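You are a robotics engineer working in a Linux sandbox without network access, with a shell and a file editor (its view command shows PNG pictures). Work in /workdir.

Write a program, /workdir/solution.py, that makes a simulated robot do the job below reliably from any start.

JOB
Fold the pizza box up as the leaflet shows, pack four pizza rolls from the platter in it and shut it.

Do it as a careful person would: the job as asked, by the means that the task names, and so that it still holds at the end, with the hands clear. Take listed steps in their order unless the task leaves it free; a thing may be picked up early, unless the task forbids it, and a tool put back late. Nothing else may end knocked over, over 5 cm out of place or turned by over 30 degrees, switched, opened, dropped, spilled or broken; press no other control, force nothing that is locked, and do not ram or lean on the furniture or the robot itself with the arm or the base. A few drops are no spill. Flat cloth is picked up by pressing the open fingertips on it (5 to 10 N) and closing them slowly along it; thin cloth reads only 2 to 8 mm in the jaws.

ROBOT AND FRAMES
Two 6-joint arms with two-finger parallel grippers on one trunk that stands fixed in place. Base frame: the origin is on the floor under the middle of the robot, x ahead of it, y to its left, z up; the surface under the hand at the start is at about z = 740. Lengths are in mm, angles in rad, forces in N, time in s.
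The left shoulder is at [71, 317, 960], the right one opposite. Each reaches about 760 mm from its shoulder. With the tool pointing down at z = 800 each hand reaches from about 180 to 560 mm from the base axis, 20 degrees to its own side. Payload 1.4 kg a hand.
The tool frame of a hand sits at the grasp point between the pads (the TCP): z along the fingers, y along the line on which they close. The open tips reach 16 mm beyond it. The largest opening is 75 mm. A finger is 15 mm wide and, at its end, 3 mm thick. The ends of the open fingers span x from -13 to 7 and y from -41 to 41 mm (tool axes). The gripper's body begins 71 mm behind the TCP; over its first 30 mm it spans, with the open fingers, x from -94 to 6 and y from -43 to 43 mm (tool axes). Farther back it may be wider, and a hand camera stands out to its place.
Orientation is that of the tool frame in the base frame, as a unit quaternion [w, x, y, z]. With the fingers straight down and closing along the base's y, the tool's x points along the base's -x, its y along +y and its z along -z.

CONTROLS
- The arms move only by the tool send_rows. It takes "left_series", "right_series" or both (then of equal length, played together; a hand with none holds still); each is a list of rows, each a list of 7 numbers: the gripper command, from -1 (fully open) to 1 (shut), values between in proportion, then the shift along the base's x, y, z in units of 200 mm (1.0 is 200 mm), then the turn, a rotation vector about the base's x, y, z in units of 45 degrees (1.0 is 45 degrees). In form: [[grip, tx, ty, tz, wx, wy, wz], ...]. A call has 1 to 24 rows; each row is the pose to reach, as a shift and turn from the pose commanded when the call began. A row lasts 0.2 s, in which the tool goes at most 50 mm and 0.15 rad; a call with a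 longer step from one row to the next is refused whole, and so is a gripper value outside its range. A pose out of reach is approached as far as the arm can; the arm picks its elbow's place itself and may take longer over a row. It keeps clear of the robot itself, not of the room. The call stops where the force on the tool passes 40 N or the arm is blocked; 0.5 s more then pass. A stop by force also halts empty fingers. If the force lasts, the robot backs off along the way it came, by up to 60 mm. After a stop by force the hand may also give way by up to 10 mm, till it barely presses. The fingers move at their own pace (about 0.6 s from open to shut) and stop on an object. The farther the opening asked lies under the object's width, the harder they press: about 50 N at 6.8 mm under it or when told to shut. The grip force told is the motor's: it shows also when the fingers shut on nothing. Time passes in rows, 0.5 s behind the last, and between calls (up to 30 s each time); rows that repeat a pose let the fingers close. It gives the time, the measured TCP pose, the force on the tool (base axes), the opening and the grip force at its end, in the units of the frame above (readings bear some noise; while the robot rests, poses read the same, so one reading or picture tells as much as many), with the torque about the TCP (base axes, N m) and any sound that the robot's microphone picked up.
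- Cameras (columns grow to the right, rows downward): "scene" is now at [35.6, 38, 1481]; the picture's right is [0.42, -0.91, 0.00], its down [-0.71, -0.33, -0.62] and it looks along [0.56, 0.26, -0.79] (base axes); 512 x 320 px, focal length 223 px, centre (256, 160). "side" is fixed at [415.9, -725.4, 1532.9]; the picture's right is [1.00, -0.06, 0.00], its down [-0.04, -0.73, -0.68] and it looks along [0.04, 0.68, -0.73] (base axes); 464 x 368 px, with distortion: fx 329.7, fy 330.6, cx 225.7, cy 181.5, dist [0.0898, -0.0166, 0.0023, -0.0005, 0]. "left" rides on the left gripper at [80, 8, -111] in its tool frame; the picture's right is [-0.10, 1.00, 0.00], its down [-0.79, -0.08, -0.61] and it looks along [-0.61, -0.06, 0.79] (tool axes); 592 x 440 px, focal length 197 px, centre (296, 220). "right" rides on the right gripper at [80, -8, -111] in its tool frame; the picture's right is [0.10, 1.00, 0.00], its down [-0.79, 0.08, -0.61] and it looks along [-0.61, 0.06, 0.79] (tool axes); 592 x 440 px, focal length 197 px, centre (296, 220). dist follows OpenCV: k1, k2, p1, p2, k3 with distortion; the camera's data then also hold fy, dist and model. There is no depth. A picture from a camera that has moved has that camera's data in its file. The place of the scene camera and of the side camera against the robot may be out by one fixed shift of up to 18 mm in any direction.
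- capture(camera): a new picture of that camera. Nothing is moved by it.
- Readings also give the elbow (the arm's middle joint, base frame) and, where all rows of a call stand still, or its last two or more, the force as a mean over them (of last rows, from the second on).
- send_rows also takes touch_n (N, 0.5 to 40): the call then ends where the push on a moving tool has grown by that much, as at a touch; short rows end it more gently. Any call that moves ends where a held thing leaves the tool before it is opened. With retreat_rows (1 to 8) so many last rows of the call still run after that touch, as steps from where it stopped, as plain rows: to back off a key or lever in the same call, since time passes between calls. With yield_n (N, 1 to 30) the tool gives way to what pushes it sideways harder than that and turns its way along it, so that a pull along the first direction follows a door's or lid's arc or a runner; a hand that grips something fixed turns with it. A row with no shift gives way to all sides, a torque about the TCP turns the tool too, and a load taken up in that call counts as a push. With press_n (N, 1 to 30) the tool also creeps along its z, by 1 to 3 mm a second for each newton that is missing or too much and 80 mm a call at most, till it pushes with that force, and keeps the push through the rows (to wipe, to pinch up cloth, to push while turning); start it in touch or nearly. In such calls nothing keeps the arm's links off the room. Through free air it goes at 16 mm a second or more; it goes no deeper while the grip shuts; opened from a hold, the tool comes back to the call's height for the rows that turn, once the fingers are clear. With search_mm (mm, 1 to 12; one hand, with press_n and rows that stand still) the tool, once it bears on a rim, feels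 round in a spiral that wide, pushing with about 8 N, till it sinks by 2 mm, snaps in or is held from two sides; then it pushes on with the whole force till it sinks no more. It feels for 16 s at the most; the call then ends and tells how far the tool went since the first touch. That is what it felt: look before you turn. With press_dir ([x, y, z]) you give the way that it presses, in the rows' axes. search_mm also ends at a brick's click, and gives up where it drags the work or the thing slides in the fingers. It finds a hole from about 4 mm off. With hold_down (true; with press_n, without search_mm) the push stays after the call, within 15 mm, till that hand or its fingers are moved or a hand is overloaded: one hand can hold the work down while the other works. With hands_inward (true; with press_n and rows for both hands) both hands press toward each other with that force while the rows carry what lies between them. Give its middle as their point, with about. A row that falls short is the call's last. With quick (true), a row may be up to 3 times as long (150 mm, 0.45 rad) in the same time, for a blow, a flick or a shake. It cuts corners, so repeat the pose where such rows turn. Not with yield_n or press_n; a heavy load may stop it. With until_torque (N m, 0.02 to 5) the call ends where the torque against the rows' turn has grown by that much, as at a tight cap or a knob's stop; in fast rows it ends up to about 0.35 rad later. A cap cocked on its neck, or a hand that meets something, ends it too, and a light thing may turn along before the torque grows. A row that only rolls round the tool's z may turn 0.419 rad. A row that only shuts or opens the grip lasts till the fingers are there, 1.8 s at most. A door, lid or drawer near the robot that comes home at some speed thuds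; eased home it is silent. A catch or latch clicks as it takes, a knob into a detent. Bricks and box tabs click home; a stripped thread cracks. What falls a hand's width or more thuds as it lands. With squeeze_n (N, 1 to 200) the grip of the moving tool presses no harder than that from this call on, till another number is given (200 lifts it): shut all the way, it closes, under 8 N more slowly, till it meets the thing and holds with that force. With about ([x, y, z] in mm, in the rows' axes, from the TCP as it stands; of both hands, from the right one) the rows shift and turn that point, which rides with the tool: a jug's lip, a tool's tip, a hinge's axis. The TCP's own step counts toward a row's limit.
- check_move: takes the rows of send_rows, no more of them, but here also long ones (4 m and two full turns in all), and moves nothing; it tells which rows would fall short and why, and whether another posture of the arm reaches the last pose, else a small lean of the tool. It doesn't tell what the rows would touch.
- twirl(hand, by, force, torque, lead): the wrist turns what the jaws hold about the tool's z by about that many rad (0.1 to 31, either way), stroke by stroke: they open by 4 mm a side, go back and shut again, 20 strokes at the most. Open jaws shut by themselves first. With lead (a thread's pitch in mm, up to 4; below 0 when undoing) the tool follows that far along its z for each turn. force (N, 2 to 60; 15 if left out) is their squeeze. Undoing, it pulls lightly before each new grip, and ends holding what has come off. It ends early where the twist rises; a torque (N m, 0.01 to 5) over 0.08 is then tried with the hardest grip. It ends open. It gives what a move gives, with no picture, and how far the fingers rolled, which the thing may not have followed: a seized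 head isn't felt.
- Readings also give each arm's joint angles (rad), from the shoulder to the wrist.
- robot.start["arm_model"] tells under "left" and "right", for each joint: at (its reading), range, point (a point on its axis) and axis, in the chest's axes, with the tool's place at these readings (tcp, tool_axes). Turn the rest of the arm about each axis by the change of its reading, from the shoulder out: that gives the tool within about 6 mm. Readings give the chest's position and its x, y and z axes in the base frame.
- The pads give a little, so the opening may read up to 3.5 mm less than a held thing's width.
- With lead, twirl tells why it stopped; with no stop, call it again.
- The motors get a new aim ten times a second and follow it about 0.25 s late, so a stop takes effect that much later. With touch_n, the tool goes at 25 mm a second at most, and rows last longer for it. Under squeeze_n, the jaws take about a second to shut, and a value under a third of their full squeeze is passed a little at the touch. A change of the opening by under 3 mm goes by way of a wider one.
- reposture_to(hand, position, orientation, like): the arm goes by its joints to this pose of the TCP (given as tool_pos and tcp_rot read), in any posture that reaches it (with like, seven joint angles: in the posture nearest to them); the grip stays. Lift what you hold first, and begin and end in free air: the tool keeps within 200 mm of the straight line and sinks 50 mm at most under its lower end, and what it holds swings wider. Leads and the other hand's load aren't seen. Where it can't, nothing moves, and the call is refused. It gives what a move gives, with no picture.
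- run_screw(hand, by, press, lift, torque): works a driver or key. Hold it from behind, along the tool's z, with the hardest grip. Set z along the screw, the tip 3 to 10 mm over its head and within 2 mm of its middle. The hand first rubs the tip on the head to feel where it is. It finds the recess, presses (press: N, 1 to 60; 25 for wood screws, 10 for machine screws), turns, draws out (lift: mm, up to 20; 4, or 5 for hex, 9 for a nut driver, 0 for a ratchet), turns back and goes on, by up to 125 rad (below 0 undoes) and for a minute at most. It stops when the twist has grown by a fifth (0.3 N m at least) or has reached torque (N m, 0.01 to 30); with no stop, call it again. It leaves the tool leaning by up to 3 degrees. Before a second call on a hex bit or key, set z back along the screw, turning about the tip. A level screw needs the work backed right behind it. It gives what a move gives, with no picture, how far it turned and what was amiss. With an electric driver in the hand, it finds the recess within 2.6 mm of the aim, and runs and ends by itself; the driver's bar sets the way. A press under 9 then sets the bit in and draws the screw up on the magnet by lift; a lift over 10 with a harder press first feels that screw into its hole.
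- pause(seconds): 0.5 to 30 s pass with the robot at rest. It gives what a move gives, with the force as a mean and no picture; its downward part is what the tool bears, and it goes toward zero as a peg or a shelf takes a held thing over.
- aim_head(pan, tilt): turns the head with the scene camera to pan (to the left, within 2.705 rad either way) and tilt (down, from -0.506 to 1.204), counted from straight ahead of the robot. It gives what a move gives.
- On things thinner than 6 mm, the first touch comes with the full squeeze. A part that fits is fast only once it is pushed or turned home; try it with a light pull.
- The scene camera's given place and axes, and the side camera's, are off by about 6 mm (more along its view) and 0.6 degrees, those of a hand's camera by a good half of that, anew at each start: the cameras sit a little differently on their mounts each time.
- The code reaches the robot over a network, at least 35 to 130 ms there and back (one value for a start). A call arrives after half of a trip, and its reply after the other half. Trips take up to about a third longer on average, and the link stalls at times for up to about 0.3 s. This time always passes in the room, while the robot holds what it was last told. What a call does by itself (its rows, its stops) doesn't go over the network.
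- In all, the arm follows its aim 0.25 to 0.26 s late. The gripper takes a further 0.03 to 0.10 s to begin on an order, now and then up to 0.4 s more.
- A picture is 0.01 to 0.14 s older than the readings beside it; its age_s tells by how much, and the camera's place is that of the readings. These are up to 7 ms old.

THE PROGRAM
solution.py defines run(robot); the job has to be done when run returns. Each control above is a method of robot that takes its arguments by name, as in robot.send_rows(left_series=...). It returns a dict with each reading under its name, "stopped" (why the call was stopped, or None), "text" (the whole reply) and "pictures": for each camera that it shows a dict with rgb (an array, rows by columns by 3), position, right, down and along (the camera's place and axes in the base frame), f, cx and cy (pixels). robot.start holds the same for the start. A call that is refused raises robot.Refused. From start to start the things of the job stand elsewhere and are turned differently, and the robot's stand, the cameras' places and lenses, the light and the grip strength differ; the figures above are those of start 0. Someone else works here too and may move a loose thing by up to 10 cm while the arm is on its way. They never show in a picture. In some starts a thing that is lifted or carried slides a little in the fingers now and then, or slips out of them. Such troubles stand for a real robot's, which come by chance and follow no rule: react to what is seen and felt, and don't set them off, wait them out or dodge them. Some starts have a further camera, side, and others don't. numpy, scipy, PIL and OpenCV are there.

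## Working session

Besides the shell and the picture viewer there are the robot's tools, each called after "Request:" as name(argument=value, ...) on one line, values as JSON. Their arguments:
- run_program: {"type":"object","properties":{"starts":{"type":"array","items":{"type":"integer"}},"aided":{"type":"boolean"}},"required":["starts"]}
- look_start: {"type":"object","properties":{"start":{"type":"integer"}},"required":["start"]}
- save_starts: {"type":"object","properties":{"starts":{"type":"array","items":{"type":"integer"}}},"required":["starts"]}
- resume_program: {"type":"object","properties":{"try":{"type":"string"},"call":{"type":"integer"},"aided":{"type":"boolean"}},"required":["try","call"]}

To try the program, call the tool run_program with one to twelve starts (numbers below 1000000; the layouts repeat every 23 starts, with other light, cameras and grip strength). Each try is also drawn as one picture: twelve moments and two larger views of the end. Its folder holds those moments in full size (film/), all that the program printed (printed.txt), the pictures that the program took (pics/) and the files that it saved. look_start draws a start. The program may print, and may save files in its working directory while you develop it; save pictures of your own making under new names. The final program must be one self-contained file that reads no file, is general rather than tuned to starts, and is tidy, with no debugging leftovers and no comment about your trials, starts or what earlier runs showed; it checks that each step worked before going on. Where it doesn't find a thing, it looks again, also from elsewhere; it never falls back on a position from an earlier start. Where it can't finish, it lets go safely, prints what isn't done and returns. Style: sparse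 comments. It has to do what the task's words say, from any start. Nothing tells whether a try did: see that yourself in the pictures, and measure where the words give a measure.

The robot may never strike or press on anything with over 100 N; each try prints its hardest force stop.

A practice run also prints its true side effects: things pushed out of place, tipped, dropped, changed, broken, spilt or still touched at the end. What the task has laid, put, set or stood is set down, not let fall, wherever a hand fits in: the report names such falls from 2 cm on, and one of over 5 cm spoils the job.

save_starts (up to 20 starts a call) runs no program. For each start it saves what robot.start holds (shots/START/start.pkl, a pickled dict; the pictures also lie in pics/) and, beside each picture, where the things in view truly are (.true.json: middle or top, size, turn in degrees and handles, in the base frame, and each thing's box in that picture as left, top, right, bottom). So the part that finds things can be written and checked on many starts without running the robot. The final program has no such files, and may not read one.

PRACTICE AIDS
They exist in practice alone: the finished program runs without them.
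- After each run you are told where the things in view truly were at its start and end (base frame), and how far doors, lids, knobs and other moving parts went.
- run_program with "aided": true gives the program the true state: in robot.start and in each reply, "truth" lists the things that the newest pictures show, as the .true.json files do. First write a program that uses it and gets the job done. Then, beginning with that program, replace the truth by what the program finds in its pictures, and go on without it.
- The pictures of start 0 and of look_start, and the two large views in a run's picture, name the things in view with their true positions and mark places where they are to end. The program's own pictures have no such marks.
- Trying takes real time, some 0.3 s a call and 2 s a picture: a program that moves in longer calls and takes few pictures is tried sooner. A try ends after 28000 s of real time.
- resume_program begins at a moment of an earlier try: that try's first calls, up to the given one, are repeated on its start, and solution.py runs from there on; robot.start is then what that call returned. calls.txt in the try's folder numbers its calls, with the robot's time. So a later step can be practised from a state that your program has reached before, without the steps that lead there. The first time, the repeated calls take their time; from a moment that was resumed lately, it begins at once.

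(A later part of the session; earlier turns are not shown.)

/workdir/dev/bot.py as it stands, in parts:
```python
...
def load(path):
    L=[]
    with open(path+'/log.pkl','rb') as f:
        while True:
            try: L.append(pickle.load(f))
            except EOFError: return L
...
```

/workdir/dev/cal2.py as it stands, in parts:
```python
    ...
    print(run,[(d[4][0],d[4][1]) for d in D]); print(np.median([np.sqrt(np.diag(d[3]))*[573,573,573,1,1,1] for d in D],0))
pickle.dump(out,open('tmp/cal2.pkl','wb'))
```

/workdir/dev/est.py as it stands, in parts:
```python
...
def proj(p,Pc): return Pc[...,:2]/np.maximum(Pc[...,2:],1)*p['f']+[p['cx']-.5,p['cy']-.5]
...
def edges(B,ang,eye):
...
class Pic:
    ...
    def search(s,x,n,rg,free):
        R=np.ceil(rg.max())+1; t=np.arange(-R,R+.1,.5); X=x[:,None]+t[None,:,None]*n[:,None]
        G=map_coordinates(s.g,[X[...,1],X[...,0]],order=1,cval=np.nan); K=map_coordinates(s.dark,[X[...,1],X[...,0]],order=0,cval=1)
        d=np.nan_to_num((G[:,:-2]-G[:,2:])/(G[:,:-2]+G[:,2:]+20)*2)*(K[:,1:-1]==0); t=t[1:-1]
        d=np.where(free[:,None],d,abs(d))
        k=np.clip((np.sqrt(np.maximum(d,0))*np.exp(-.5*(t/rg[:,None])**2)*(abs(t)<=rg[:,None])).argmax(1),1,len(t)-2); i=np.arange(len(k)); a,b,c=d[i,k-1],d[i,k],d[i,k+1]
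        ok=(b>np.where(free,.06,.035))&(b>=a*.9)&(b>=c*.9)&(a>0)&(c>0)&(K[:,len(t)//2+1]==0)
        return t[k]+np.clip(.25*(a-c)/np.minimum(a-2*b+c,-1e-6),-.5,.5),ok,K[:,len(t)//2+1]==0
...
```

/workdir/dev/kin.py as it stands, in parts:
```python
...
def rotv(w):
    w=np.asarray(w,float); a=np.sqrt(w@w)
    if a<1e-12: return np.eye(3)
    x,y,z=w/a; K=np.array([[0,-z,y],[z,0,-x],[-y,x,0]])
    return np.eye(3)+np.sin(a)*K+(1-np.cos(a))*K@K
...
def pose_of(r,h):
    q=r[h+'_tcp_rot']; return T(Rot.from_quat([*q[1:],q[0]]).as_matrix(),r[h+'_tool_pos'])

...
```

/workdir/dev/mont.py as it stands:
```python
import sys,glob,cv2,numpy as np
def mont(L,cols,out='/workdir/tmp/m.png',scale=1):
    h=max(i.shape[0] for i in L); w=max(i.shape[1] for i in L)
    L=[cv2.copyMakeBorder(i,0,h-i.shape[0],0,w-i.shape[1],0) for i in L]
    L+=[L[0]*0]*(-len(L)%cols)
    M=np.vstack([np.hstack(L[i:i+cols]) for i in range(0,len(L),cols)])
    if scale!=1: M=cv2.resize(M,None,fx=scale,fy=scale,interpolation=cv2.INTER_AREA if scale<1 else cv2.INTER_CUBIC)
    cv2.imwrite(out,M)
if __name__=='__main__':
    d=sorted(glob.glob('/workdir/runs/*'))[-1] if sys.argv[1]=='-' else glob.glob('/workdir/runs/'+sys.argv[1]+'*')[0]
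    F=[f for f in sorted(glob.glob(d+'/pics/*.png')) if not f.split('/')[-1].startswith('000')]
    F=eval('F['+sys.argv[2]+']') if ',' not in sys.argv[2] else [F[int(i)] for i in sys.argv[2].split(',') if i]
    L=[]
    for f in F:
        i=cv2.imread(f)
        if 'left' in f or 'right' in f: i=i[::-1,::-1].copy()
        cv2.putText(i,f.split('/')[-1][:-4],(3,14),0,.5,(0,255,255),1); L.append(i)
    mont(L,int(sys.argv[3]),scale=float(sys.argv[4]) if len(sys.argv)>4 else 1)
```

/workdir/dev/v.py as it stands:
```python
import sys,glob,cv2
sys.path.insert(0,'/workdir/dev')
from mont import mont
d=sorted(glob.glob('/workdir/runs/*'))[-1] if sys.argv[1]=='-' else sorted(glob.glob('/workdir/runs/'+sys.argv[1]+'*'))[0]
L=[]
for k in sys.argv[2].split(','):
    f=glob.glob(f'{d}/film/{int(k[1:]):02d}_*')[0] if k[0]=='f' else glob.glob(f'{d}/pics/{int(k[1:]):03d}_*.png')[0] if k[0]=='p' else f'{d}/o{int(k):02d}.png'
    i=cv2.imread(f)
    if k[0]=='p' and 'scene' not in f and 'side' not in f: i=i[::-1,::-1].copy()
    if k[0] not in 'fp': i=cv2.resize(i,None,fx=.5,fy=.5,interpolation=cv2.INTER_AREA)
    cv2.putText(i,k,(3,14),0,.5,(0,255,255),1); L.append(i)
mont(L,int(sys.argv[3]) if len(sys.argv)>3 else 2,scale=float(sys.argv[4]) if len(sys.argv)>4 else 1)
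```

```bash
cd /workdir; dev/o 037_start12; dev/o 037_start35
```

```text
NO EYE
   > 25.3 ['stopped in row 5 (right hand): the arm was blocked (hand on something outside); the commanded pose is now the measured one']
pinch fS (0, 1) N26 phi85/87.0 y-5 f11 a0.0 g 53.9 36.4 36.4 peak 14.2 14.2 held False => 14.2
   > 38.5 ['stopped in row 1 (right hand): the arm was blocked (hand on something outside); the commanded pose is now the measured one']
   > 40.8 ['stopped in row 7 (right hand): the force on the tool passed its limit at 46 N (the readings are from after the stop); the commanded pose is now the me']
pinch fW (-10, 1) N26 phi85/75.8 y-24 f0 a0.0 g 48.1 29.8 26.7 peak 0.6 0.6 held False => 0.6
  choose -0.07 right (-40, 1) 0.36 2
pinch fW (-40, 1) N26 phi85.8/84.2 y-5 f0 a0.6 g 44.9 25.6 25.5 peak 0.1 0.1 held False => 0.1
  look 10 r [182, 191, 191] (193, 0.98, 1.0) hand [ 0.   0.5 -0.1] box [ 0.  -2.  -0.2] fW:10/0
  look 11 r [161] (171, 0.9, 2.2) hand [ 0.3  0.8 -0.1] box [ 0.2 -1.  -0.2] fW:10/0
   > 70.4 ['stopped in row 5 (right hand): the arm was blocked (hand on something outside); the commanded pose is now the measured one']
pinch fW (-10, 1) N22 phi86.6/86.5 y-7 f4 a0.1 g 49.8 34.2 33.6 peak 0.4 0.4 held False => 0.4
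  look 12 r [179, 173, 170] (185, 0.95, 2.3) hand [ 0.7 -0.5  1.3] box [ 2.6 -2.4  0.3] fW:9/0
  look 13 r [160] (164, 0.96, 1.0) hand [-0.3  0.2 -0.6] box [ 0.1  0.  -0. ] fW:9/0
pinch fW (-40, 1) N26 phi87.4/85.9 y-3 f13 a0.4 g 44.2 27.4 24.8 peak 3.0 3.0 held False => 3.0
  look 14 r [177, 176, 176] (183, 0.95, 2.7) hand [-0.3  0.2 -0.2] box [ 4.1 -0.7  0.5] fW:9/3
   > 94.8 ['stopped in row 2 (right hand): the force on the tool passed its limit at 40 N (the readings are from after the stop); the commanded pose is now the me']
pinch FL (35, 1) N26 phi85/87.0 y-12 f12 a0.2 g 51.0 43.0 36.4 peak 45.3 39.0 held True => 18.5
pinch nW (-10, 1) N26 phi85/87.7 y-3 f9 a0.2 g 48.1 40.9 30.1 peak 41.4 16.5 held False => 16.5
   > 131.9 ['stopped in row 3 (right hand): the force on the tool passed its limit at 40 N (the readings are from after the stop); the commanded pose is now the me']
pinch nS (0, 1) N26 phi85/87.7 y-0 f0 a0.1 g 54.4 34.6 34.6 peak 0.2 0.2 held False => 0.2
pinch nS (0, 1) N26 phi85.8/88.6 y-9 f15 a0.2 g 59.4 37.0 34.6 peak 0.1 0.1 held False => 0.1
pinch nS (0, 1) N26 phi86.6/88.9 y-7 f15 a0.1 g 59.4 37.4 35.9 peak 0.1 0.1 held False => 0.1
pinch nS (0, 1) N26 phi87.4/89.3 y-9 f15 a0.1 g 59.2 37.4 35.1 peak 0.1 0.1 held False => 0.1
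NO EYE
   > 26.6 ['stopped in row 5 (right hand): the arm was blocked (hand on something outside); the commanded pose is now the measured one']
pinch fS (0, 1) N26 phi85/87.3 y-4 f14 a0.0 g 54.6 36.7 36.6 peak 14.0 14.0 held False => 14.0
   > 42.5 ['stopped in row 5 (right hand): the arm was blocked (hand on something outside); the commanded pose is now the measured one']
pinch fW (-10, 1) N26 phi85/85.0 y8 f0 a0.0 g 34.7 26.6 26.6 peak 0.0 0.0 held False => 0.1
   > 54.4 ['stopped in row 1 (right hand): the arm was blocked (hand on something outside); the commanded pose is now the measured one']
   > 56.5 ['stopped in row 7 (right hand): the force on the tool passed its limit at 47 N (the readings are from after the stop); the commanded pose is now the me']
pinch fW (-10, 1) N26 phi85.8/77.2 y-23 f0 a0.1 g 48.2 27.8 27.8 peak 0.5 0.5 held False => 0.5
  look 10 r [181, 182, 176] (194, 0.98, 32.9) hand [-2.4  1.2 -1.3] box [12.1 -9.9  2. ] fW:7/0
  look 11 r [167] (180, 0.88, 3.2) hand [ 0.5 -0.2 -0.7] box [ 1.4 -0.2 -0.1] fW:6/0
pinch fW (-10, 1) N26 phi86.6/85.5 y4 f15 a0.5 g 34.1 28.7 25.6 peak 0.1 0.1 held False => 0.1
  look 12 r [197, 196, 187] (204, 0.95, 4.0) hand [0.2 0.5 0.5] box [-1.6 -1.9 -1.3] fW:5/0
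  look 13 r [175] (184, 0.92, 3.4) hand [-0.1  0.6 -0. ] box [ 0.4 -0.6 -0.1] fW:4/0
   > 79.6 ['stopped in row 2 (right hand): the force on the tool passed its limit at 40 N (the readings are from after the stop); the commanded pose is now the me']
pinch fW (-10, 1) N26 phi87.4/87.2 y-16 f15 a0.1 g 52.8 25.6 25.6 peak 0.6 0.6 held False => 0.6
pinch FL (0, 1) N26 phi85/87.0 y-11 f10 a0.3 g 50.9 44.9 35.9 peak 44.8 38.2 held True => 18.1
pinch nW (-10, 1) N26 phi85/87.2 y-2 f13 a0.2 g 47.6 36.8 36.5 peak 38.4 38.3 held True => 16.7
   > 131.5 ['stopped in row 2 (right hand): the force on the tool passed its limit at 40 N (the readings are from after the stop); the commanded pose is now the me']
pinch nS (0, 0) N26 phi85/88.1 y2 f8 a0.1 g 55.7 35.4 35.4 peak 0.4 0.4 held False => 0.4
pinch nS (0, 0) N26 phi85.8/85.1 y2 f0 a0.4 g 52.8 34.6 34.4 peak 0.0 0.0 held False => 0.0
pinch nS (0, 0) N26 phi86.6/86.4 y5 f0 a0.0 g 50.5 34.6 34.6 peak 0.0 0.0 held False => 0.0
pinch nS (0, 0) N26 phi87.4/87.1 y6 f0 a0.0 g 51.1 35.2 35.3 peak 0.1 0.1 held False => 0.1
```

```bash
cd /workdir; cat > tmp/blk.py <<'E'
import sys; sys.path.insert(0,'/workdir/dev')
from job import *
R=[]
for run,ck in(('034_start12',0),('035_start12','034_start12/ck_seen'),('036_start12','035_start12/ck_nS0'),('037_start12',0),('037_start35',0)):
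    L=load('/workdir/runs/'+run); cmd=pickle.load(open(f'/workdir/runs/{ck}.pkl','rb'))['cmd']['right'] if ck else pose_of(L[0][2],'right'); A0=cmd
    for name,kw,r in L[1:]:
        if name!='send_rows': continue
        a=np.array(kw['right_series']); M=[T(rotv(x[4:]*np.pi/4)@cmd[:3,:3],cmd[:3,3]+x[1:4]*200) for x in a]; A=pose_of(r,'right')
        X=A0 if r['stopped'] and 'row 5' not in r['stopped'] else A
        d=M[-1][:3,3]-X[:3,3]; dq=ik('right',M[-1])[0]-ik('right',X)[0]; b='blocked' in str(r['stopped'])
        if b or np.linalg.norm(d)>88: R.append((b,f"{run[:3]} {len(a)} off {d.round()} dq {np.degrees(dq)} cmdmove {(M[-1]-cmd)[:3,3].round()} {str(r['stopped'])[11:16]}"))
        cmd=A if r['stopped'] else M[-1]; A0=A
for b in(1,0):
    print('blocked' if b else 'ok'); print('\n'.join([t for k,t in R if k==b and (b or ' 0.  0.' not in t[-20:])][:22]))
E
python3 tmp/blk.py
```

```text
blocked
035 5 off [-163.  -26.  -99.] dq [  0.4   9.2   5.1  21.  -10.1   4.5] cmdmove [-132.  -34.    3.] row 5
035 5 off [-164.  -28.  -95.] dq [ 0.3  8.4  5.5 21.1 -9.9  5.2] cmdmove [-132.  -35.    3.] row 5
035 3 off [-19.   7. -95.] dq [  0.    5.2  11.5 -17.   -4.2  -2.2] cmdmove [-7. -0.  1.] row 1
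035 3 off [ -18.    7. -104.] dq [ -0.2   9.5   5.3 -13.8  -4.6  -0.5] cmdmove [-40.   7. -98.] row 3
035 5 off [-157.  -27. -104.] dq [ 0.1 10.6  7.6 12.9 -9.1  2.2] cmdmove [-135.  -36.    3.] row 5
035 3 off [ -18.    7. -108.] dq [  0.3   8.1   8.3 -15.6  -3.5   0.5] cmdmove [ -39.    3. -102.] row 3
035 5 off [-148.  -30. -103.] dq [  0.3  10.    6.3  14.  -12.1   2.8] cmdmove [-129.  -42.    5.] row 5
037 5 off [-123.  -24.  -77.] dq [ 0.4  5.8  4.4 17.  -8.6  3.7] cmdmove [-92. -29.  12.] row 5
037 3 off [-19.  30. -89.] dq [  0.2   6.5   8.1 -13.4  -8.6  -1.2] cmdmove [-7.  0.  2.] row 1
037 5 off [-111.   22.  -68.] dq [-0.4  4.4  5.  13.5  1.6  3.1] cmdmove [-76.   4.   3.] row 5
037 5 off [-121.  -21.  -78.] dq [ 0.6  6.2  3.9 16.7 -8.9  3.5] cmdmove [-92. -29.  12.] row 5
037 5 off [-123.   30.  -76.] dq [-0.5  4.9  5.5 15.3 -1.9  3.5] cmdmove [-77.   0.  12.] row 5
037 3 off [-19.  21. -85.] dq [ -0.2   7.3   6.5 -12.   -6.5  -2. ] cmdmove [-7.  0.  1.] row 1
ok
034 3 off [-85. -15. -61.] dq [-0.2  6.4  3.9  6.9 -6.4  1.7] cmdmove [-68. -18.   4.] 
034 8 off [-82. -14. -60.] dq [-0.1  6.4  3.8  6.4 -6.1  1.8] cmdmove [0. 0. 0.] 
034 3 off [-73.  19. -49.] dq [-0.4  4.7  2.8  8.2 -2.1  1.1] cmdmove [-53.   5.  -5.] 
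034 8 off [-72.  20. -49.] dq [-0.2  4.6  2.8  8.2 -2.   1.3] cmdmove [0. 0. 0.] 
034 3 off [-95.  30. -62.] dq [-0.2  6.6  3.8  9.8 -4.   1.6] cmdmove [-75.   7.  -1.] 
034 8 off [-95.  30. -62.] dq [-0.2  6.7  3.6 10.3 -3.8  1.7] cmdmove [0. 0. 0.] 
034 3 off [-49.  29. -81.] dq [ 0.   9.1  3.2 -2.1 -7.   0.3] cmdmove [-53.  29. -85.] 
034 3 off [-53.  29. -79.] dq [-0.1  8.9  3.7 -1.5 -7.2  0.1] cmdmove [-7.  0.  1.] 
034 3 off [-128.   40.  -72.] dq [-0.2  8.4  4.9 13.5 -5.1  2.3] cmdmove [-97.  10.   5.] 
034 8 off [-125.   40.  -70.] dq [-0.1  8.3  4.8 13.  -4.9  2.3] cmdmove [0. 0. 0.] 
035 5 off [ 79.  30. -71.] dq [ -0.4   4.5  -0.2 -25.6   0.2  -5.1] cmdmove [123.  26. -29.] 
035 3 off [ 84.  31. -70.] dq [ -0.3   4.   -0.5 -25.9   0.8  -4.9] cmdmove [0. 0. 0.] 
035 3 off [-39.   2. -91.] dq [-0.2  9.5  3.3 -5.8 -5.1 -1.1] cmdmove [-41.   6. -97.] 
035 3 off [-42.   4. -88.] dq [ 0.   8.9  4.1 -5.7 -5.2 -0.8] cmdmove [-7. -0.  1.] 
035 3 off [-42.   4. -88.] dq [ 0.   8.9  4.  -5.6 -5.   0.3] cmdmove [-40.   6. -95.] 
035 3 off [-42.   3. -86.] dq [-0.2  8.6  4.4 -5.8 -5.3  0.1] cmdmove [-7. -0.  1.] 
035 3 off [-12.   7. -97.] dq [ -0.1   6.7   8.5 -16.2  -3.9  -2.3] cmdmove [-40.   6. -99.] 
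035 7 off [-149.  -26. -101.] dq [  4.2 -22.5  77.6 -65.2   2.1   2.8] cmdmove [-149.  -26. -101.] row 7
035 5 off [-30.   7. -89.] dq [ 0.1  8.4  4.9 -9.2 -5.  -1.8] cmdmove [ -19.    8. -105.] 
035 5 off [-27.   8. -93.] dq [  0.2   7.9   5.9 -10.6  -5.4  -1.6] cmdmove [ -18.    9. -108.] 
036 3 off [-36.   2. -82.] dq [-0.2  9.   3.4 -6.5 -4.9 -0.4] cmdmove [-38.   5. -85.] 
036 3 off [-43.   2. -81.] dq [-0.1  8.   5.3 -6.8 -5.2 -0.2] cmdmove [-7. -0.  1.] row 2
```

```bash
cd /workdir; ls runs/037_start35/o*.png | tail -3; python3 dev/v.py 037_start35 19,21,23,10,12,17 3 0.85; cat > tmp/tr.py <<'E'
import sys; sys.path.insert(0,'/workdir/dev')
from job import *
L=load(glob.glob('/workdir/runs/'+sys.argv[1]+'*')[0]); t0,t1=map(float,sys.argv[2:4]); h=sys.argv[4] if len(sys.argv)>4 else 'right'
for name,kw,r in L[1:]:
    if name!='send_rows' or not t0<=r['t']<=t1: continue
    b=[t for t in r['truth'] if t['name']=='pizza box']; A=pose_of(r,h)
    print(r['t'],len(kw.get(h+'_series',[])),A[:3,3],'z',A[:3,2]*57.3,'F',np.round(r[h+'_force']),'g',r[h+'_finger_gap'],r[h+'_finger_force'],b and(np.int_(b[0]['centre']),b[0]['yaw']))
E
python3 tmp/tr.py 037_start35 125 160
```

```text
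runs/037_start35/o24.png
runs/037_start35/o25.png
runs/037_start35/o26.png
126.7 14 [ 299.8 -312.8  799.2] z [  0.8  -1.5 -57.3] F [ 2. -1. -0.] g 69.5 0.0 (array([ 398, -200,  742]), -180.0)
129.9 13 [ 276.8 -208.4  797.1] z [  3.7  -0.5 -57.2] F [ 3.  2. -3.] g 69.5 0.2 (array([ 398, -200,  742]), -180.0)
131.5 2 [ 277.7 -207.7  758.2] z [  4.   -0.4 -57.2] F [ 0.  0. -0.] g 69.5 0.0 (array([ 398, -200,  742]), -180.0)
132.3 1 [ 277.6 -206.7  758.2] z [  4.   -0.4 -57.2] F [3. 2. 4.] g 69.5 0.2 (array([ 398, -200,  742]), -180.0)
133.1 1 [ 277.2 -206.5  758. ] z [  4.1  -0.6 -57.1] F [ 2. -1.  9.] g 69.5 0.0 (array([ 398, -200,  742]), -180.0)
133.9 1 [ 277.2 -206.2  758.1] z [  4.3  -0.8 -57.1] F [ 0. -2.  8.] g 69.5 0.0 (array([ 398, -200,  742]), -180.0)
134.9 2 [ 272.9 -207.9  754.5] z [  2.5  -0.7 -57.2] F [ 2. -2. 31.] g 69.0 0.0 (array([ 398, -200,  742]), -180.0)
136.1 3 [ 269.1 -207.6  753.1] z [  0.8  -0.5 -57.3] F [-2. -2. 32.] g 55.7 8.1 (array([ 396, -200,  741]), -179.0)
138.2 5 [ 330.6 -199.9  766.7] z [-22.9  -1.6 -52.5] F [-11.  -1.  16.] g 35.4 0.0 (array([ 425, -199,  741]), 179.0)
139.4 3 [ 330.8 -199.9  766.8] z [-22.8  -1.5 -52.5] F [-7.  0. 17.] g 35.4 0.0 (array([ 425, -199,  741]), 179.0)
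140.6 3 [ 309.5 -214.   796.4] z [-28.4  -5.6 -49.4] F [ 4.  1. -3.] g 69.4 0.1 (array([ 431, -200,  741]), 178.0)
142.2 5 [ 295.8 -213.2  822.8] z [  2.9  -4.7 -57. ] F [ 3.  1. -1.] g 69.4 0.1 (array([ 431, -200,  741]), 178.0)
144.2 1 [ 327.9 -210.2  824.3] z [  7.3  -4.5 -56.7] F [-2. -1.  1.] g 69.4 0.1 (array([ 431, -200,  741]), 178.0)
145.4 2 [ 328.1 -210.4  784.1] z [  7.4  -4.8 -56.6] F [-0. -0.  2.] g 69.4 0.0 (array([ 431, -200,  741]), 178.0)
146.2 1 [ 320.2 -205.2  775.2] z [  7.3  -4.9 -56.6] F [1. 0. 2.] g 69.4 0.0 (array([ 431, -200,  741]), 178.0)
147.0 1 [ 312.2 -202.9  768. ] z [  7.2  -4.8 -56.6] F [ 3. -0. -1.] g 69.4 0.1 (array([ 431, -200,  741]), 178.0)
147.8 1 [ 309.6 -202.7  760.1] z [  7.2  -4.8 -56.6] F [-1.  0.  4.] g 69.4 0.1 (array([ 431, -200,  741]), 178.0)
148.8 2 [ 307.9 -201.7  758.4] z [  6.5  -4.3 -56.8] F [ 0. -1. 22.] g 69.0 0.1 (array([ 431, -200,  741]), 178.0)
150.0 3 [ 301.7 -203.   756.5] z [  4.   -4.1 -57. ] F [-2. -2. 25.] g 52.8 0.2 (array([ 431, -200,  741]), 178.0)
152.2 5 [ 320.5 -201.1  767.8] z [-28.5  -2.9 -49.6] F [-8. -0. 23.] g 34.6 0.0 (array([ 431, -200,  741]), 178.0)
153.4 3 [ 320.5 -201.1  767.8] z [-28.5  -2.9 -49.6] F [-6.  1. 24.] g 34.4 0.0 (array([ 431, -200,  741]), 178.0)
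154.6 3 [ 318.1 -203.7  781.9] z [-29.9  -4.3 -48.7] F [ 7.  3. -1.] g 69.4 0.1 (array([ 438, -201,  741]), 178.0)
156.4 5 [ 310.3 -203.8  801.7] z [  2.6  -4.7 -57. ] F [ 4.  3. -2.] g 69.4 0.2 (array([ 438, -202,  741]), 178.0)
157.9 1 [ 336.8 -210.9  824.2] z [  6.6  -5.2 -56.7] F [-3. -1.  1.] g 69.4 0.1 (array([ 438, -202,  741]), 178.0)
159.4 2 [ 336.1 -212.4  785.1] z [  6.8  -5.  -56.7] F [-3.  0.  2.] g 69.4 0.1 (array([ 438, -202,  741]), 178.0)
```

View /workdir/tmp/m.png

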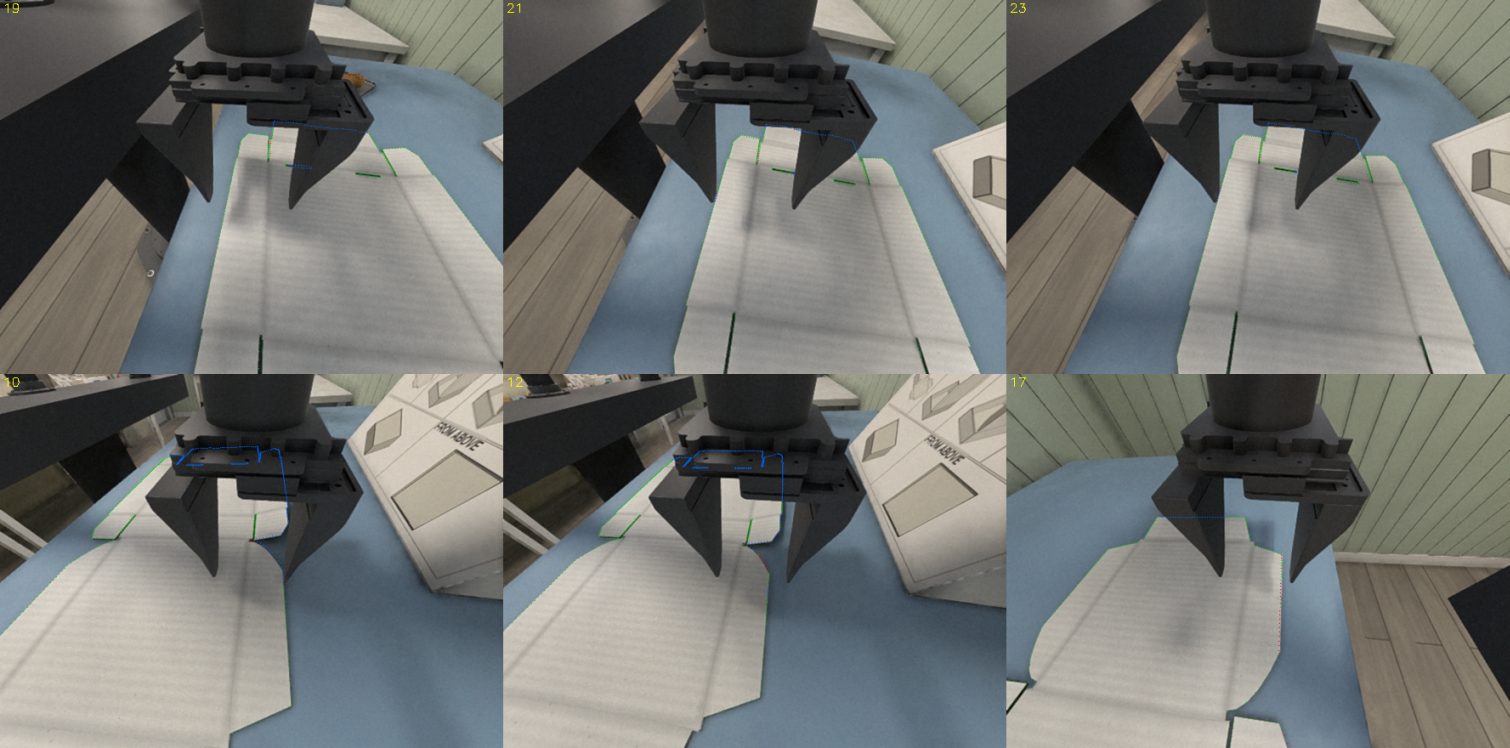

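```bash
cd /workdir; cat > tmp/off.py <<'E'
import sys; sys.path.insert(0,'/workdir/dev')
from job import *
run=sys.argv[1]; t0,t1=map(float,sys.argv[2:4])
L=load('/workdir/runs/'+run); cmd=pose_of(L[0][2],'right')
for name,kw,r in L[1:]:
    if name!='send_rows': continue
    a=np.array(kw['right_series']); M=[T(rotv(x[4:]*np.pi/4)@cmd[:3,:3],cmd[:3,3]+x[1:4]*200) for x in a]; A=pose_of(r,'right')
    q,m=ik('right',M[-1])
    if t0<=r['t']<=t1: print(r['t'],len(a),'cmd',M[-1][:3,3].round(),'off',(M[-1]-A)[:3,3].round(),'q',np.degrees(q).round(),'dq',np.degrees(q-ik('right',A)[0]),round(m,2),str(r['stopped'])[:20])
    if abs(r['t']-138.2)<.05: print(r['text'][:300]); print([k for k in r])
    cmd=A if r['stopped'] else M[-1]
E
python3 tmp/off.py 037_start35 129 158
```

```text
129.9 13 cmd [ 276. -207.  799.] off [-0.  1.  2.] q [ 33.  11. 138.  28.  93. -51.] dq [ 0.3 -0.5 -0.   0.4  0.   0. ] 0.64 None
131.5 2 cmd [ 277. -206.  756.] off [-1.  2. -2.] q [ 33.  20. 141.  16.  92. -51.] dq [ 0.3  0.2  0.3 -0.6 -0.3 -0.5] 0.59 stopped in row 2 (ri
132.3 1 cmd [ 276. -205.  755.] off [-1.  2. -3.] q [ 34.  20. 141.  15.  92. -51.] dq [ 0.4  0.6  0.2 -1.  -0.2  0.4] 0.59 None
133.1 1 cmd [ 276. -204.  754.] off [-2.  2. -4.] q [ 34.  21. 141.  15.  92. -51.] dq [ 0.3  0.8  0.3 -1.3 -0.5  0.6] 0.59 None
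133.9 1 cmd [ 275. -204.  752.] off [-2.  2. -6.] q [ 34.  21. 141.  15.  92. -51.] dq [ 0.1  1.1  0.4 -1.6 -0.7  0.6] 0.59 None
134.9 2 cmd [ 244. -198.  727.] off [-29.  10. -28.] q [ 34.  26. 143.  12.  84. -51.] dq [ 0.4  5.   2.4 -5.  -7.5  1.1] 0.56 None
136.1 3 cmd [ 250. -198.  727.] off [-19.  10. -26.] q [ 33.  26. 142.  12.  85. -51.] dq [ 0.1  4.8  2.2 -6.2 -6.1  0.7] 0.57 None
138.2 5 cmd [ 363. -175.  705.] off [ 33.  24. -62.] q [ 23.  51. 100.  42.  78. -69.] dq [ -0.7   6.9  -0.1 -16.3  -4.6  -2.8] 0.8 None
t: 138.2
left_tool_pos: [290.4, 165.5, 1022.2]
left_tcp_rot: [0.001, 0.001, 1.0, 0.001]
left_force: [0.3, -0.5, -0.5]
left_wrist_torque: [0.01, 0.02, -0.01]
left_finger_gap: 75.0
left_finger_force: 0.0
left_joint angles: [0.457, 0.14, 0.0, 1.506, 1.494, 1.574, 0.456]
left_elbow: [111.0, 275.1, 1221.
['stopped', 'text', 't', 'left_tool_pos', 'left_tcp_rot', 'left_force', 'left_wrist_torque', 'left_finger_gap', 'left_finger_force', 'left_joint angles', 'left_elbow', 'right_tool_pos', 'right_tcp_rot', 'right_force', 'right_wrist_torque', 'right_finger_gap', 'right_finger_force', 'right_joint angles', 'right_elbow', "right joints allow a turn about the tool's z of", 'chest position', 'chest axes', 'head pan, tilt', 'stops so far', 'truth', 'pictures']
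139.4 3 cmd [ 363. -175.  705.] off [ 33.  24. -62.] q [ 23.  51. 100.  42.  78. -69.] dq [ -0.6   7.   -0.1 -16.2  -4.6  -2.8] 0.8 None
140.6 3 cmd [ 293. -204.  772.] off [-17.  10. -24.] q [ 23.  46. 100.  65.  78. -64.] dq [-0.2  3.2  1.9 -3.3 -5.6  0.2] 0.4 None
142.2 5 cmd [ 277. -204.  798.] off [-19.   9. -25.] q [ 32.  15. 134.  32.  90. -52.] dq [ 0.1  2.3  3.4 -4.7 -5.9  1. ] 0.72 None
144.2 1 cmd [ 310. -201.  798.] off [-18.   9. -27.] q [ 30.  17. 130.  29.  92. -52.] dq [ 0.2  2.3  3.5 -4.7 -5.6  1. ] 0.78 None
145.4 2 cmd [ 309. -202.  756.] off [-19.   8. -28.] q [ 30.  25. 133.  20.  92. -52.] dq [-0.1  3.2  3.  -5.1 -6.   0.6] 0.74 None
146.2 1 cmd [ 301. -196.  748.] off [-19.   9. -27.] q [ 32.  26. 134.  17.  92. -50.] dq [ 0.2  3.2  2.9 -5.2 -6.   0.9] 0.72 None
147.0 1 cmd [ 293. -194.  740.] off [-20.   9. -28.] q [ 33.  27. 136.  15.  92. -49.] dq [ 0.3  3.6  2.8 -5.6 -5.9  1. ] 0.69 None
147.8 1 cmd [ 290. -193.  732.] off [-20.   9. -28.] q [ 34.  28. 136.  13.  92. -48.] dq [ 0.3  3.8  2.6 -5.7 -5.9  1. ] 0.68 None
148.8 2 cmd [ 261. -187.  705.] off [-47.  14. -53.] q [ 33.  33. 138.  10.  84. -49.] dq [  0.    8.7   4.2  -9.  -12.8   1.7] 0.65 None
150.0 3 cmd [ 267. -187.  705.] off [-35.  16. -52.] q [ 33.  34. 137.  10.  85. -49.] dq [  0.    8.5   4.  -10.9 -10.9   1.2] 0.66 None
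152.2 5 cmd [ 375. -170.  681.] off [ 55.  32. -86.] q [ 23.  57.  94.  41.  77. -67.] dq [ -0.8   8.2  -0.2 -24.2  -4.3  -3.7] 0.82 None
153.4 3 cmd [ 375. -170.  681.] off [ 55.  32. -86.] q [ 23.  57.  94.  41.  77. -67.] dq [ -0.8   8.2  -0.2 -24.2  -4.3  -3.7] 0.82 None
154.6 3 cmd [ 307. -194.  750.] off [-11.   9. -32.] q [ 23.  52.  95.  64.  77. -62.] dq [-0.5  3.4  2.2 -5.6 -5.1 -0.2] 0.42 None
156.4 5 cmd [ 292. -193.  777.] off [-19.  11. -25.] q [ 32.  22. 131.  29.  90. -50.] dq [ 0.4  2.3  3.3 -5.1 -5.7  1. ] 0.78 None
157.9 1 cmd [ 318. -202.  799.] off [-19.   9. -25.] q [ 29.  19. 128.  31.  92. -52.] dq [-0.1  1.6  3.8 -4.5 -6.2  0.4] 0.82 None
```

```bash
cd /workdir; cat > tmp/off2.py <<'E'
import sys; sys.path.insert(0,'/workdir/dev')
from job import *
L=load('/workdir/runs/037_start35')
for name,kw,r in L[1:]:
    if name=='send_rows' and 134<r['t']<137: print([l for l in r['text'].split('\n') if not l.startswith('left')])
for run,ck in(('034_start12',0),('035_start12','034_start12/ck_seen'),('036_start12','035_start12/ck_nS0'),('037_start12',0),('037_start35',0)):
    L=load('/workdir/runs/'+run); cmd=pickle.load(open(f'/workdir/runs/{ck}.pkl','rb'))['cmd']['right'] if ck else pose_of(L[0][2],'right'); hist=[]; last=0; print(run)
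    for name,kw,r in L[1:]:
        if name!='send_rows': continue
        x=np.array(kw['right_series'])[-1]; M=T(rotv(x[4:]*np.pi/4)@cmd[:3,:3],cmd[:3,3]+x[1:4]*200); A=pose_of(r,'right'); cmd=A if r['stopped'] else M
        d=(cmd-A)[:3,3]; f=np.linalg.norm(r['right_force']); hist.append((r['t'],round(f),d.round()))
        if A[2,3]>790 and f<8:
            if abs(np.linalg.norm(d)-last)>7 and np.linalg.norm(d)>9: print('  jump',d.round(),hist[-6:-1])
            last=np.linalg.norm(d)
    print('  forces>27',[(t,f) for t,f,_ in hist if f>27])
E
python3 tmp/off2.py
```

```text
['t: 134.9', 'right_tool_pos: [272.9, -207.9, 754.5]', 'right_tcp_rot: [0.012, -0.677, 0.735, -0.019]', 'right_force: [2.5, -1.6, 31.2]', 'right_wrist_torque: [-0.02, 0.87, -0.04]', 'right_finger_gap: 69.0', 'right_finger_force: 0.0', 'right_joint angles: [0.583, 0.36, 0.0, 2.454, 0.297, 1.604, -0.908]', 'right_elbow: [154.0, -238.0, 1207.1]', "right joints allow a turn about the tool's z of: [0.873, -0.349]", 'chest position: [-0.3, 0.0, 960.3]', 'chest axes: [[1.0, 0.0, 0.0002], [0.0, 1.0, -0.0002], [-0.0002, 0.0002, 1.0]]', 'head pan, tilt: [-0.098, 1.087]', 'stops so far: 6, the hardest at 47 N']
['t: 136.1', 'right_tool_pos: [269.1, -207.6, 753.1]', 'right_tcp_rot: [0.002, -0.677, 0.736, -0.008]', 'right_force: [-1.6, -1.8, 31.5]', 'right_mean force: [-1.44, -0.51, 31.88]', 'right_wrist_torque: [0.08, -0.35, 0.26]', 'right_finger_gap: 55.7', 'right_finger_force: 8.1', 'right_joint angles: [0.579, 0.372, 0.0, 2.445, 0.318, 1.585, -0.909]', 'right_elbow: [157.1, -236.9, 1205.9]', "right joints allow a turn about the tool's z of: [1.047, -0.524]", 'chest position: [-0.4, 0.1, 960.3]', 'chest axes: [[1.0, 0.0, 0.0003], [0.0, 1.0, -0.0002], [-0.0003, 0.0002, 1.0]]', 'head pan, tilt: [-0.098,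 1.087]', 'stops so far: 6, the hardest at 47 N']
034_start12
  forces>27 [(76.2, 28), (78.0, 28), (119.2, 29), (187.4, 29)]
035_start12
  jump [ 9. -1.  8.] [(57.5, 28, array([-42.,   4., -88.])), (59.7, 6, array([0., 0., 0.])), (61.8, 4, array([ 2., -3.,  2.])), (63.1, 3, array([-7., -2., -5.])), (64.8, 11, array([10., -1.,  8.]))]
  jump [11. -0. 16.] [(121.7, 30, array([-27.,   8., -93.])), (123.7, 4, array([0., 0., 0.])), (124.9, 5, array([ 0., -1.,  0.])), (125.8, 8, array([-1.,  4., -7.])), (127.4, 10, array([10., -0., 11.]))]
  forces>27 [(19.8, 28), (22.7, 30), (56.2, 28), (57.5, 28), (72.7, 28), (74.4, 28), (88.2, 34), (105.5, 32), (121.7, 30)]
036_start12
  forces>27 [(78.0, 29), (81.0, 28), (82.2, 28), (92.4, 30), (93.9, 30), (107.2, 30), (108.4, 30), (121.4, 28), (122.9, 28), (136.3, 29)]
037_start12
  jump [11.  1.  8.] [(22.8, 25, array([-39.,   4., -76.])), (25.3, 1, array([0., 0., 0.])), (26.6, 1, array([5., 0., 4.])), (27.4, 3, array([-10.,  -3.,  -8.])), (29.0, 9, array([14.,  1.,  9.]))]
  forces>27 [(21.2, 28), (37.8, 34), (52.1, 29), (53.4, 28), (80.6, 29), (114.9, 29), (116.3, 29), (130.3, 30), (144.4, 36), (145.7, 36), (158.1, 36), (159.3, 33), (170.8, 32), (172.0, 32)]
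037_start35
  jump [11. -1.  7.] [(21.9, 28, array([-32.,   4., -81.])), (24.1, 26, array([-40.,   3., -78.])), (26.6, 4, array([0., 0., 0.])), (27.8, 2, array([ 3., -0.,  2.])), (29.1, 3, array([ -9.,  -2., -11.]))]
  jump [-17.  10. -24.] [(133.9, 8, array([-2.,  2., -6.])), (134.9, 31, array([-29.,  10., -28.])), (136.1, 32, array([-19.,  10., -26.])), (138.2, 20, array([ 33.,  24., -62.])), (139.4, 18, array([ 33.,  24., -62.]))]
  forces>27 [(21.9, 28), (38.9, 30), (40.4, 28), (53.6, 34), (67.0, 30), (69.4, 29), (134.9, 31), (136.1, 32)]
```

```bash
cd /workdir; cat > dev/cal4.py <<'E'
import sys; sys.path.insert(0,'/workdir/dev')
from job import *
out=pickle.load(open('tmp/cal2.pkl','rb')); acc=[[] for _ in EP]; zz=[[] for _ in EP]
for run,(D,b) in out.items():
    L=[r['pictures'][kw['camera']] for n,kw,r in load('/workdir/runs/'+run) if n=='capture']
    for (h,q,C,S,o,TC),p in zip(D,L):
        pic=Pic(p); P1,P2,Dd,outw,seen,free,Fw=edges(np.eye(4),np.zeros(14),C[:3,3]); Ci=inv(C); Pc=ap(Ci,P1); u=proj(p,Pc)
        seen&=(Pc[:,2]>25)&(u>8).all(1)&(u<[584,432]).all(1); t=proj(p,ap(Ci,P1+Dd*.5))-u; n=np.c_[t[:,1],-t[:,0]]/(np.linalg.norm(t,axis=1)[:,None]+1e-9)
        sc=((proj(p,ap(Ci,P1+EN))-u)*n).sum(1); n*=np.sign(sc)[:,None]; sc=abs(sc); w2=((proj(p,ap(Ci,P2))-u)*n).sum(1)
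        k=np.where(seen&(sc>.6))[0]; off,ok,clear=pic.search(u[k],n[k],np.full(len(k),4.),free[k])
        for i,o_,g in zip(k,off,ok):
            if g and w2[i]<.3: acc[i].append(o_/sc[i])
            elif g and w2[i]>.8: zz[i].append((o_/w2[i]))
seg={}
for i in range(len(EP)): seg.setdefault((NAMES[EI[i]],tuple(EN[i,:2].round(2)),round(EP[i]@EN[i],1)),[]).append(i)
for (n,nn,c),I in seg.items():
    parts=[sum((acc[i] for i in J),[]) for J in np.array_split(I,3 if len(I)>5 else 1)]; z=sum((zz[i] for i in I),[])
    if sum(map(len,parts))>10: print(n,EP[I[0],:2].round(),EP[I[-1],:2].round(),[round(np.median(p),1) if p else None for p in parts],'side',round(np.median(z),1) if z else '',end=' | ')
E
python3 dev/cal4.py
```

```text
base [88. 34.] [ 88. -34.] [-0.0, -0.0, 0.0] side -0.1 | base [90. 68.] [90. 68.] [0.0] side 0.0 | base [92. 66.] [ 92. -66.] [0.8, 0.8, 0.8] side 0.6 | base [90. 32.] [90. 32.] [0.5] side 0.4 | base [ 90. -32.] [ 90. -32.] [0.3] side 0.4 | FW [143.  92.] [99. 92.] [1.1, 1.2, 1.1] side 1.3 | FW [ 99. -92.] [143. -92.] [0.6, 0.9, 0.9] side  | WT [148.  88.] [148.  88.] [0.5] side 0.8 | WT [148. -88.] [148. -88.] [0.3] side  | IW [200.  37.] [200. -37.] [0.3, 0.2, 0.2] side 0.0 | IW [196.  71.] [196.  31.] [0.2, 0.2, 0.2] side 0.1 | IW [194.  87.] [153.  88.] [-0.2, 0.1, 0.2] side 0.2 | IW [153. -88.] [194. -87.] [0.2, -0.0, -0.4] side -0.8 | BW [-99.  92.] [-143.   92.] [0.3, 0.3, 0.2] side 0.3 | BW [-143.  -92.] [-99. -92.] [0.1, 0.1, 0.1] side  | FL [-330.   81.] [-365.   72.] [0.4, 0.1, -0.3] side  | FL [-367.   69.] [-367.  -69.] [0.4, 0.4, 0.4] side  | FL [-365.  -72.] [-330.  -81.] [0.2, 0.6, 0.9] side  | nS [ 91. 140.] [-91. 140.] [-0.2, -0.1, -0.1] side -0.2 | nFE [95. 94.] [150.  94.] [-0.6, -0.7, -0.4] side -0.2 | nFE [152.  97.] [152.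 126.] [0.1, 0.1, 0.0] side 0.1 | nFE [151. 129.] [136. 137.] [-0.6] side -0.9 | nFE [132. 138.] [ 95. 138.] [-0.1, -0.0, -0.1] side 0.1 | nBE [-95. 138.] [-128.  138.] [-0.1, -0.0, -0.0] side -0.1 | nBE [-132.  137.] [-147.  129.] [-0.3] side -0.3 | nBE [-149.  126.] [-149.   97.] [0.4, 0.3, 0.3] side 0.9 | nBE [-147.   94.] [-96.  94.] [0.1, 0.0, -0.2] side 0.0 | nW [-151.   89.] [-152.   94.] [-0.4] side -0.1 | nW [-154.   98.] [-158.  102.] [-0.0] side 0.0 | nW [-161.  105.] [-167.  111.] [0.1] side 0.2 | nW [-171.  114.] [-178.  118.] [-0.1] side 0.1 | nW [-182.  120.] [-191.  124.] [0.1] side 0.3 | nW [-195.  126.] [-303.  126.] [1.5, 1.5, 1.4] side 1.2 | nW [-306.  124.] [-321.   89.] [0.4, 0.2, -0.0] side  | fS [ -91. -140.] [  91. -140.] [-0.2, -0.2, -0.2] side  | fFE [  95. -138.] [ 132. -138.] [-0.3, -0.1, -0.2] side  | fFE [ 136. -137.] [ 151. -129.] [-0.7] side  | fFE [ 152. -126.] [152. -97.] [0.1, 0.1, 0.1] side 0.0 | fFE [150. -94.] [ 95. -94.] [-0.2, -0.5, -0.2] side -0.1 | fBE [-96. -94.] [-147.  -94.] [-0.3, -0.2, -0.2] side 0.1 | fBE [-149.  -97.] [-149. -126.] [0.4, 0.4, 0.3] side 0.6 | fBE [-147. -129.] [-132. -137.] [-0.3] side  | fBE [-128. -138.] [ -95. -138.] [-0.1, -0.1, -0.1] side  | fW [-321.  -89.] [-306. -124.] [0.0, 0.1, 0.0] side  | fW [-303. -126.] [-195. -126.] [0.5, 0.7, 1.2] side  | fW [-191. -124.] [-182. -120.] [-0.3] side 0.3 | fW [-178. -118.] [-171. -114.] [-0.4] side 0.0 | fW [-167. -111.] [-161. -105.] [-0.1] side 0.1 | fW [-158. -102.] [-154.  -98.] [0.0] side 0.1 | fW [-152.  -94.] [-151.  -89.] [-0.2] side 0.0 | 
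```

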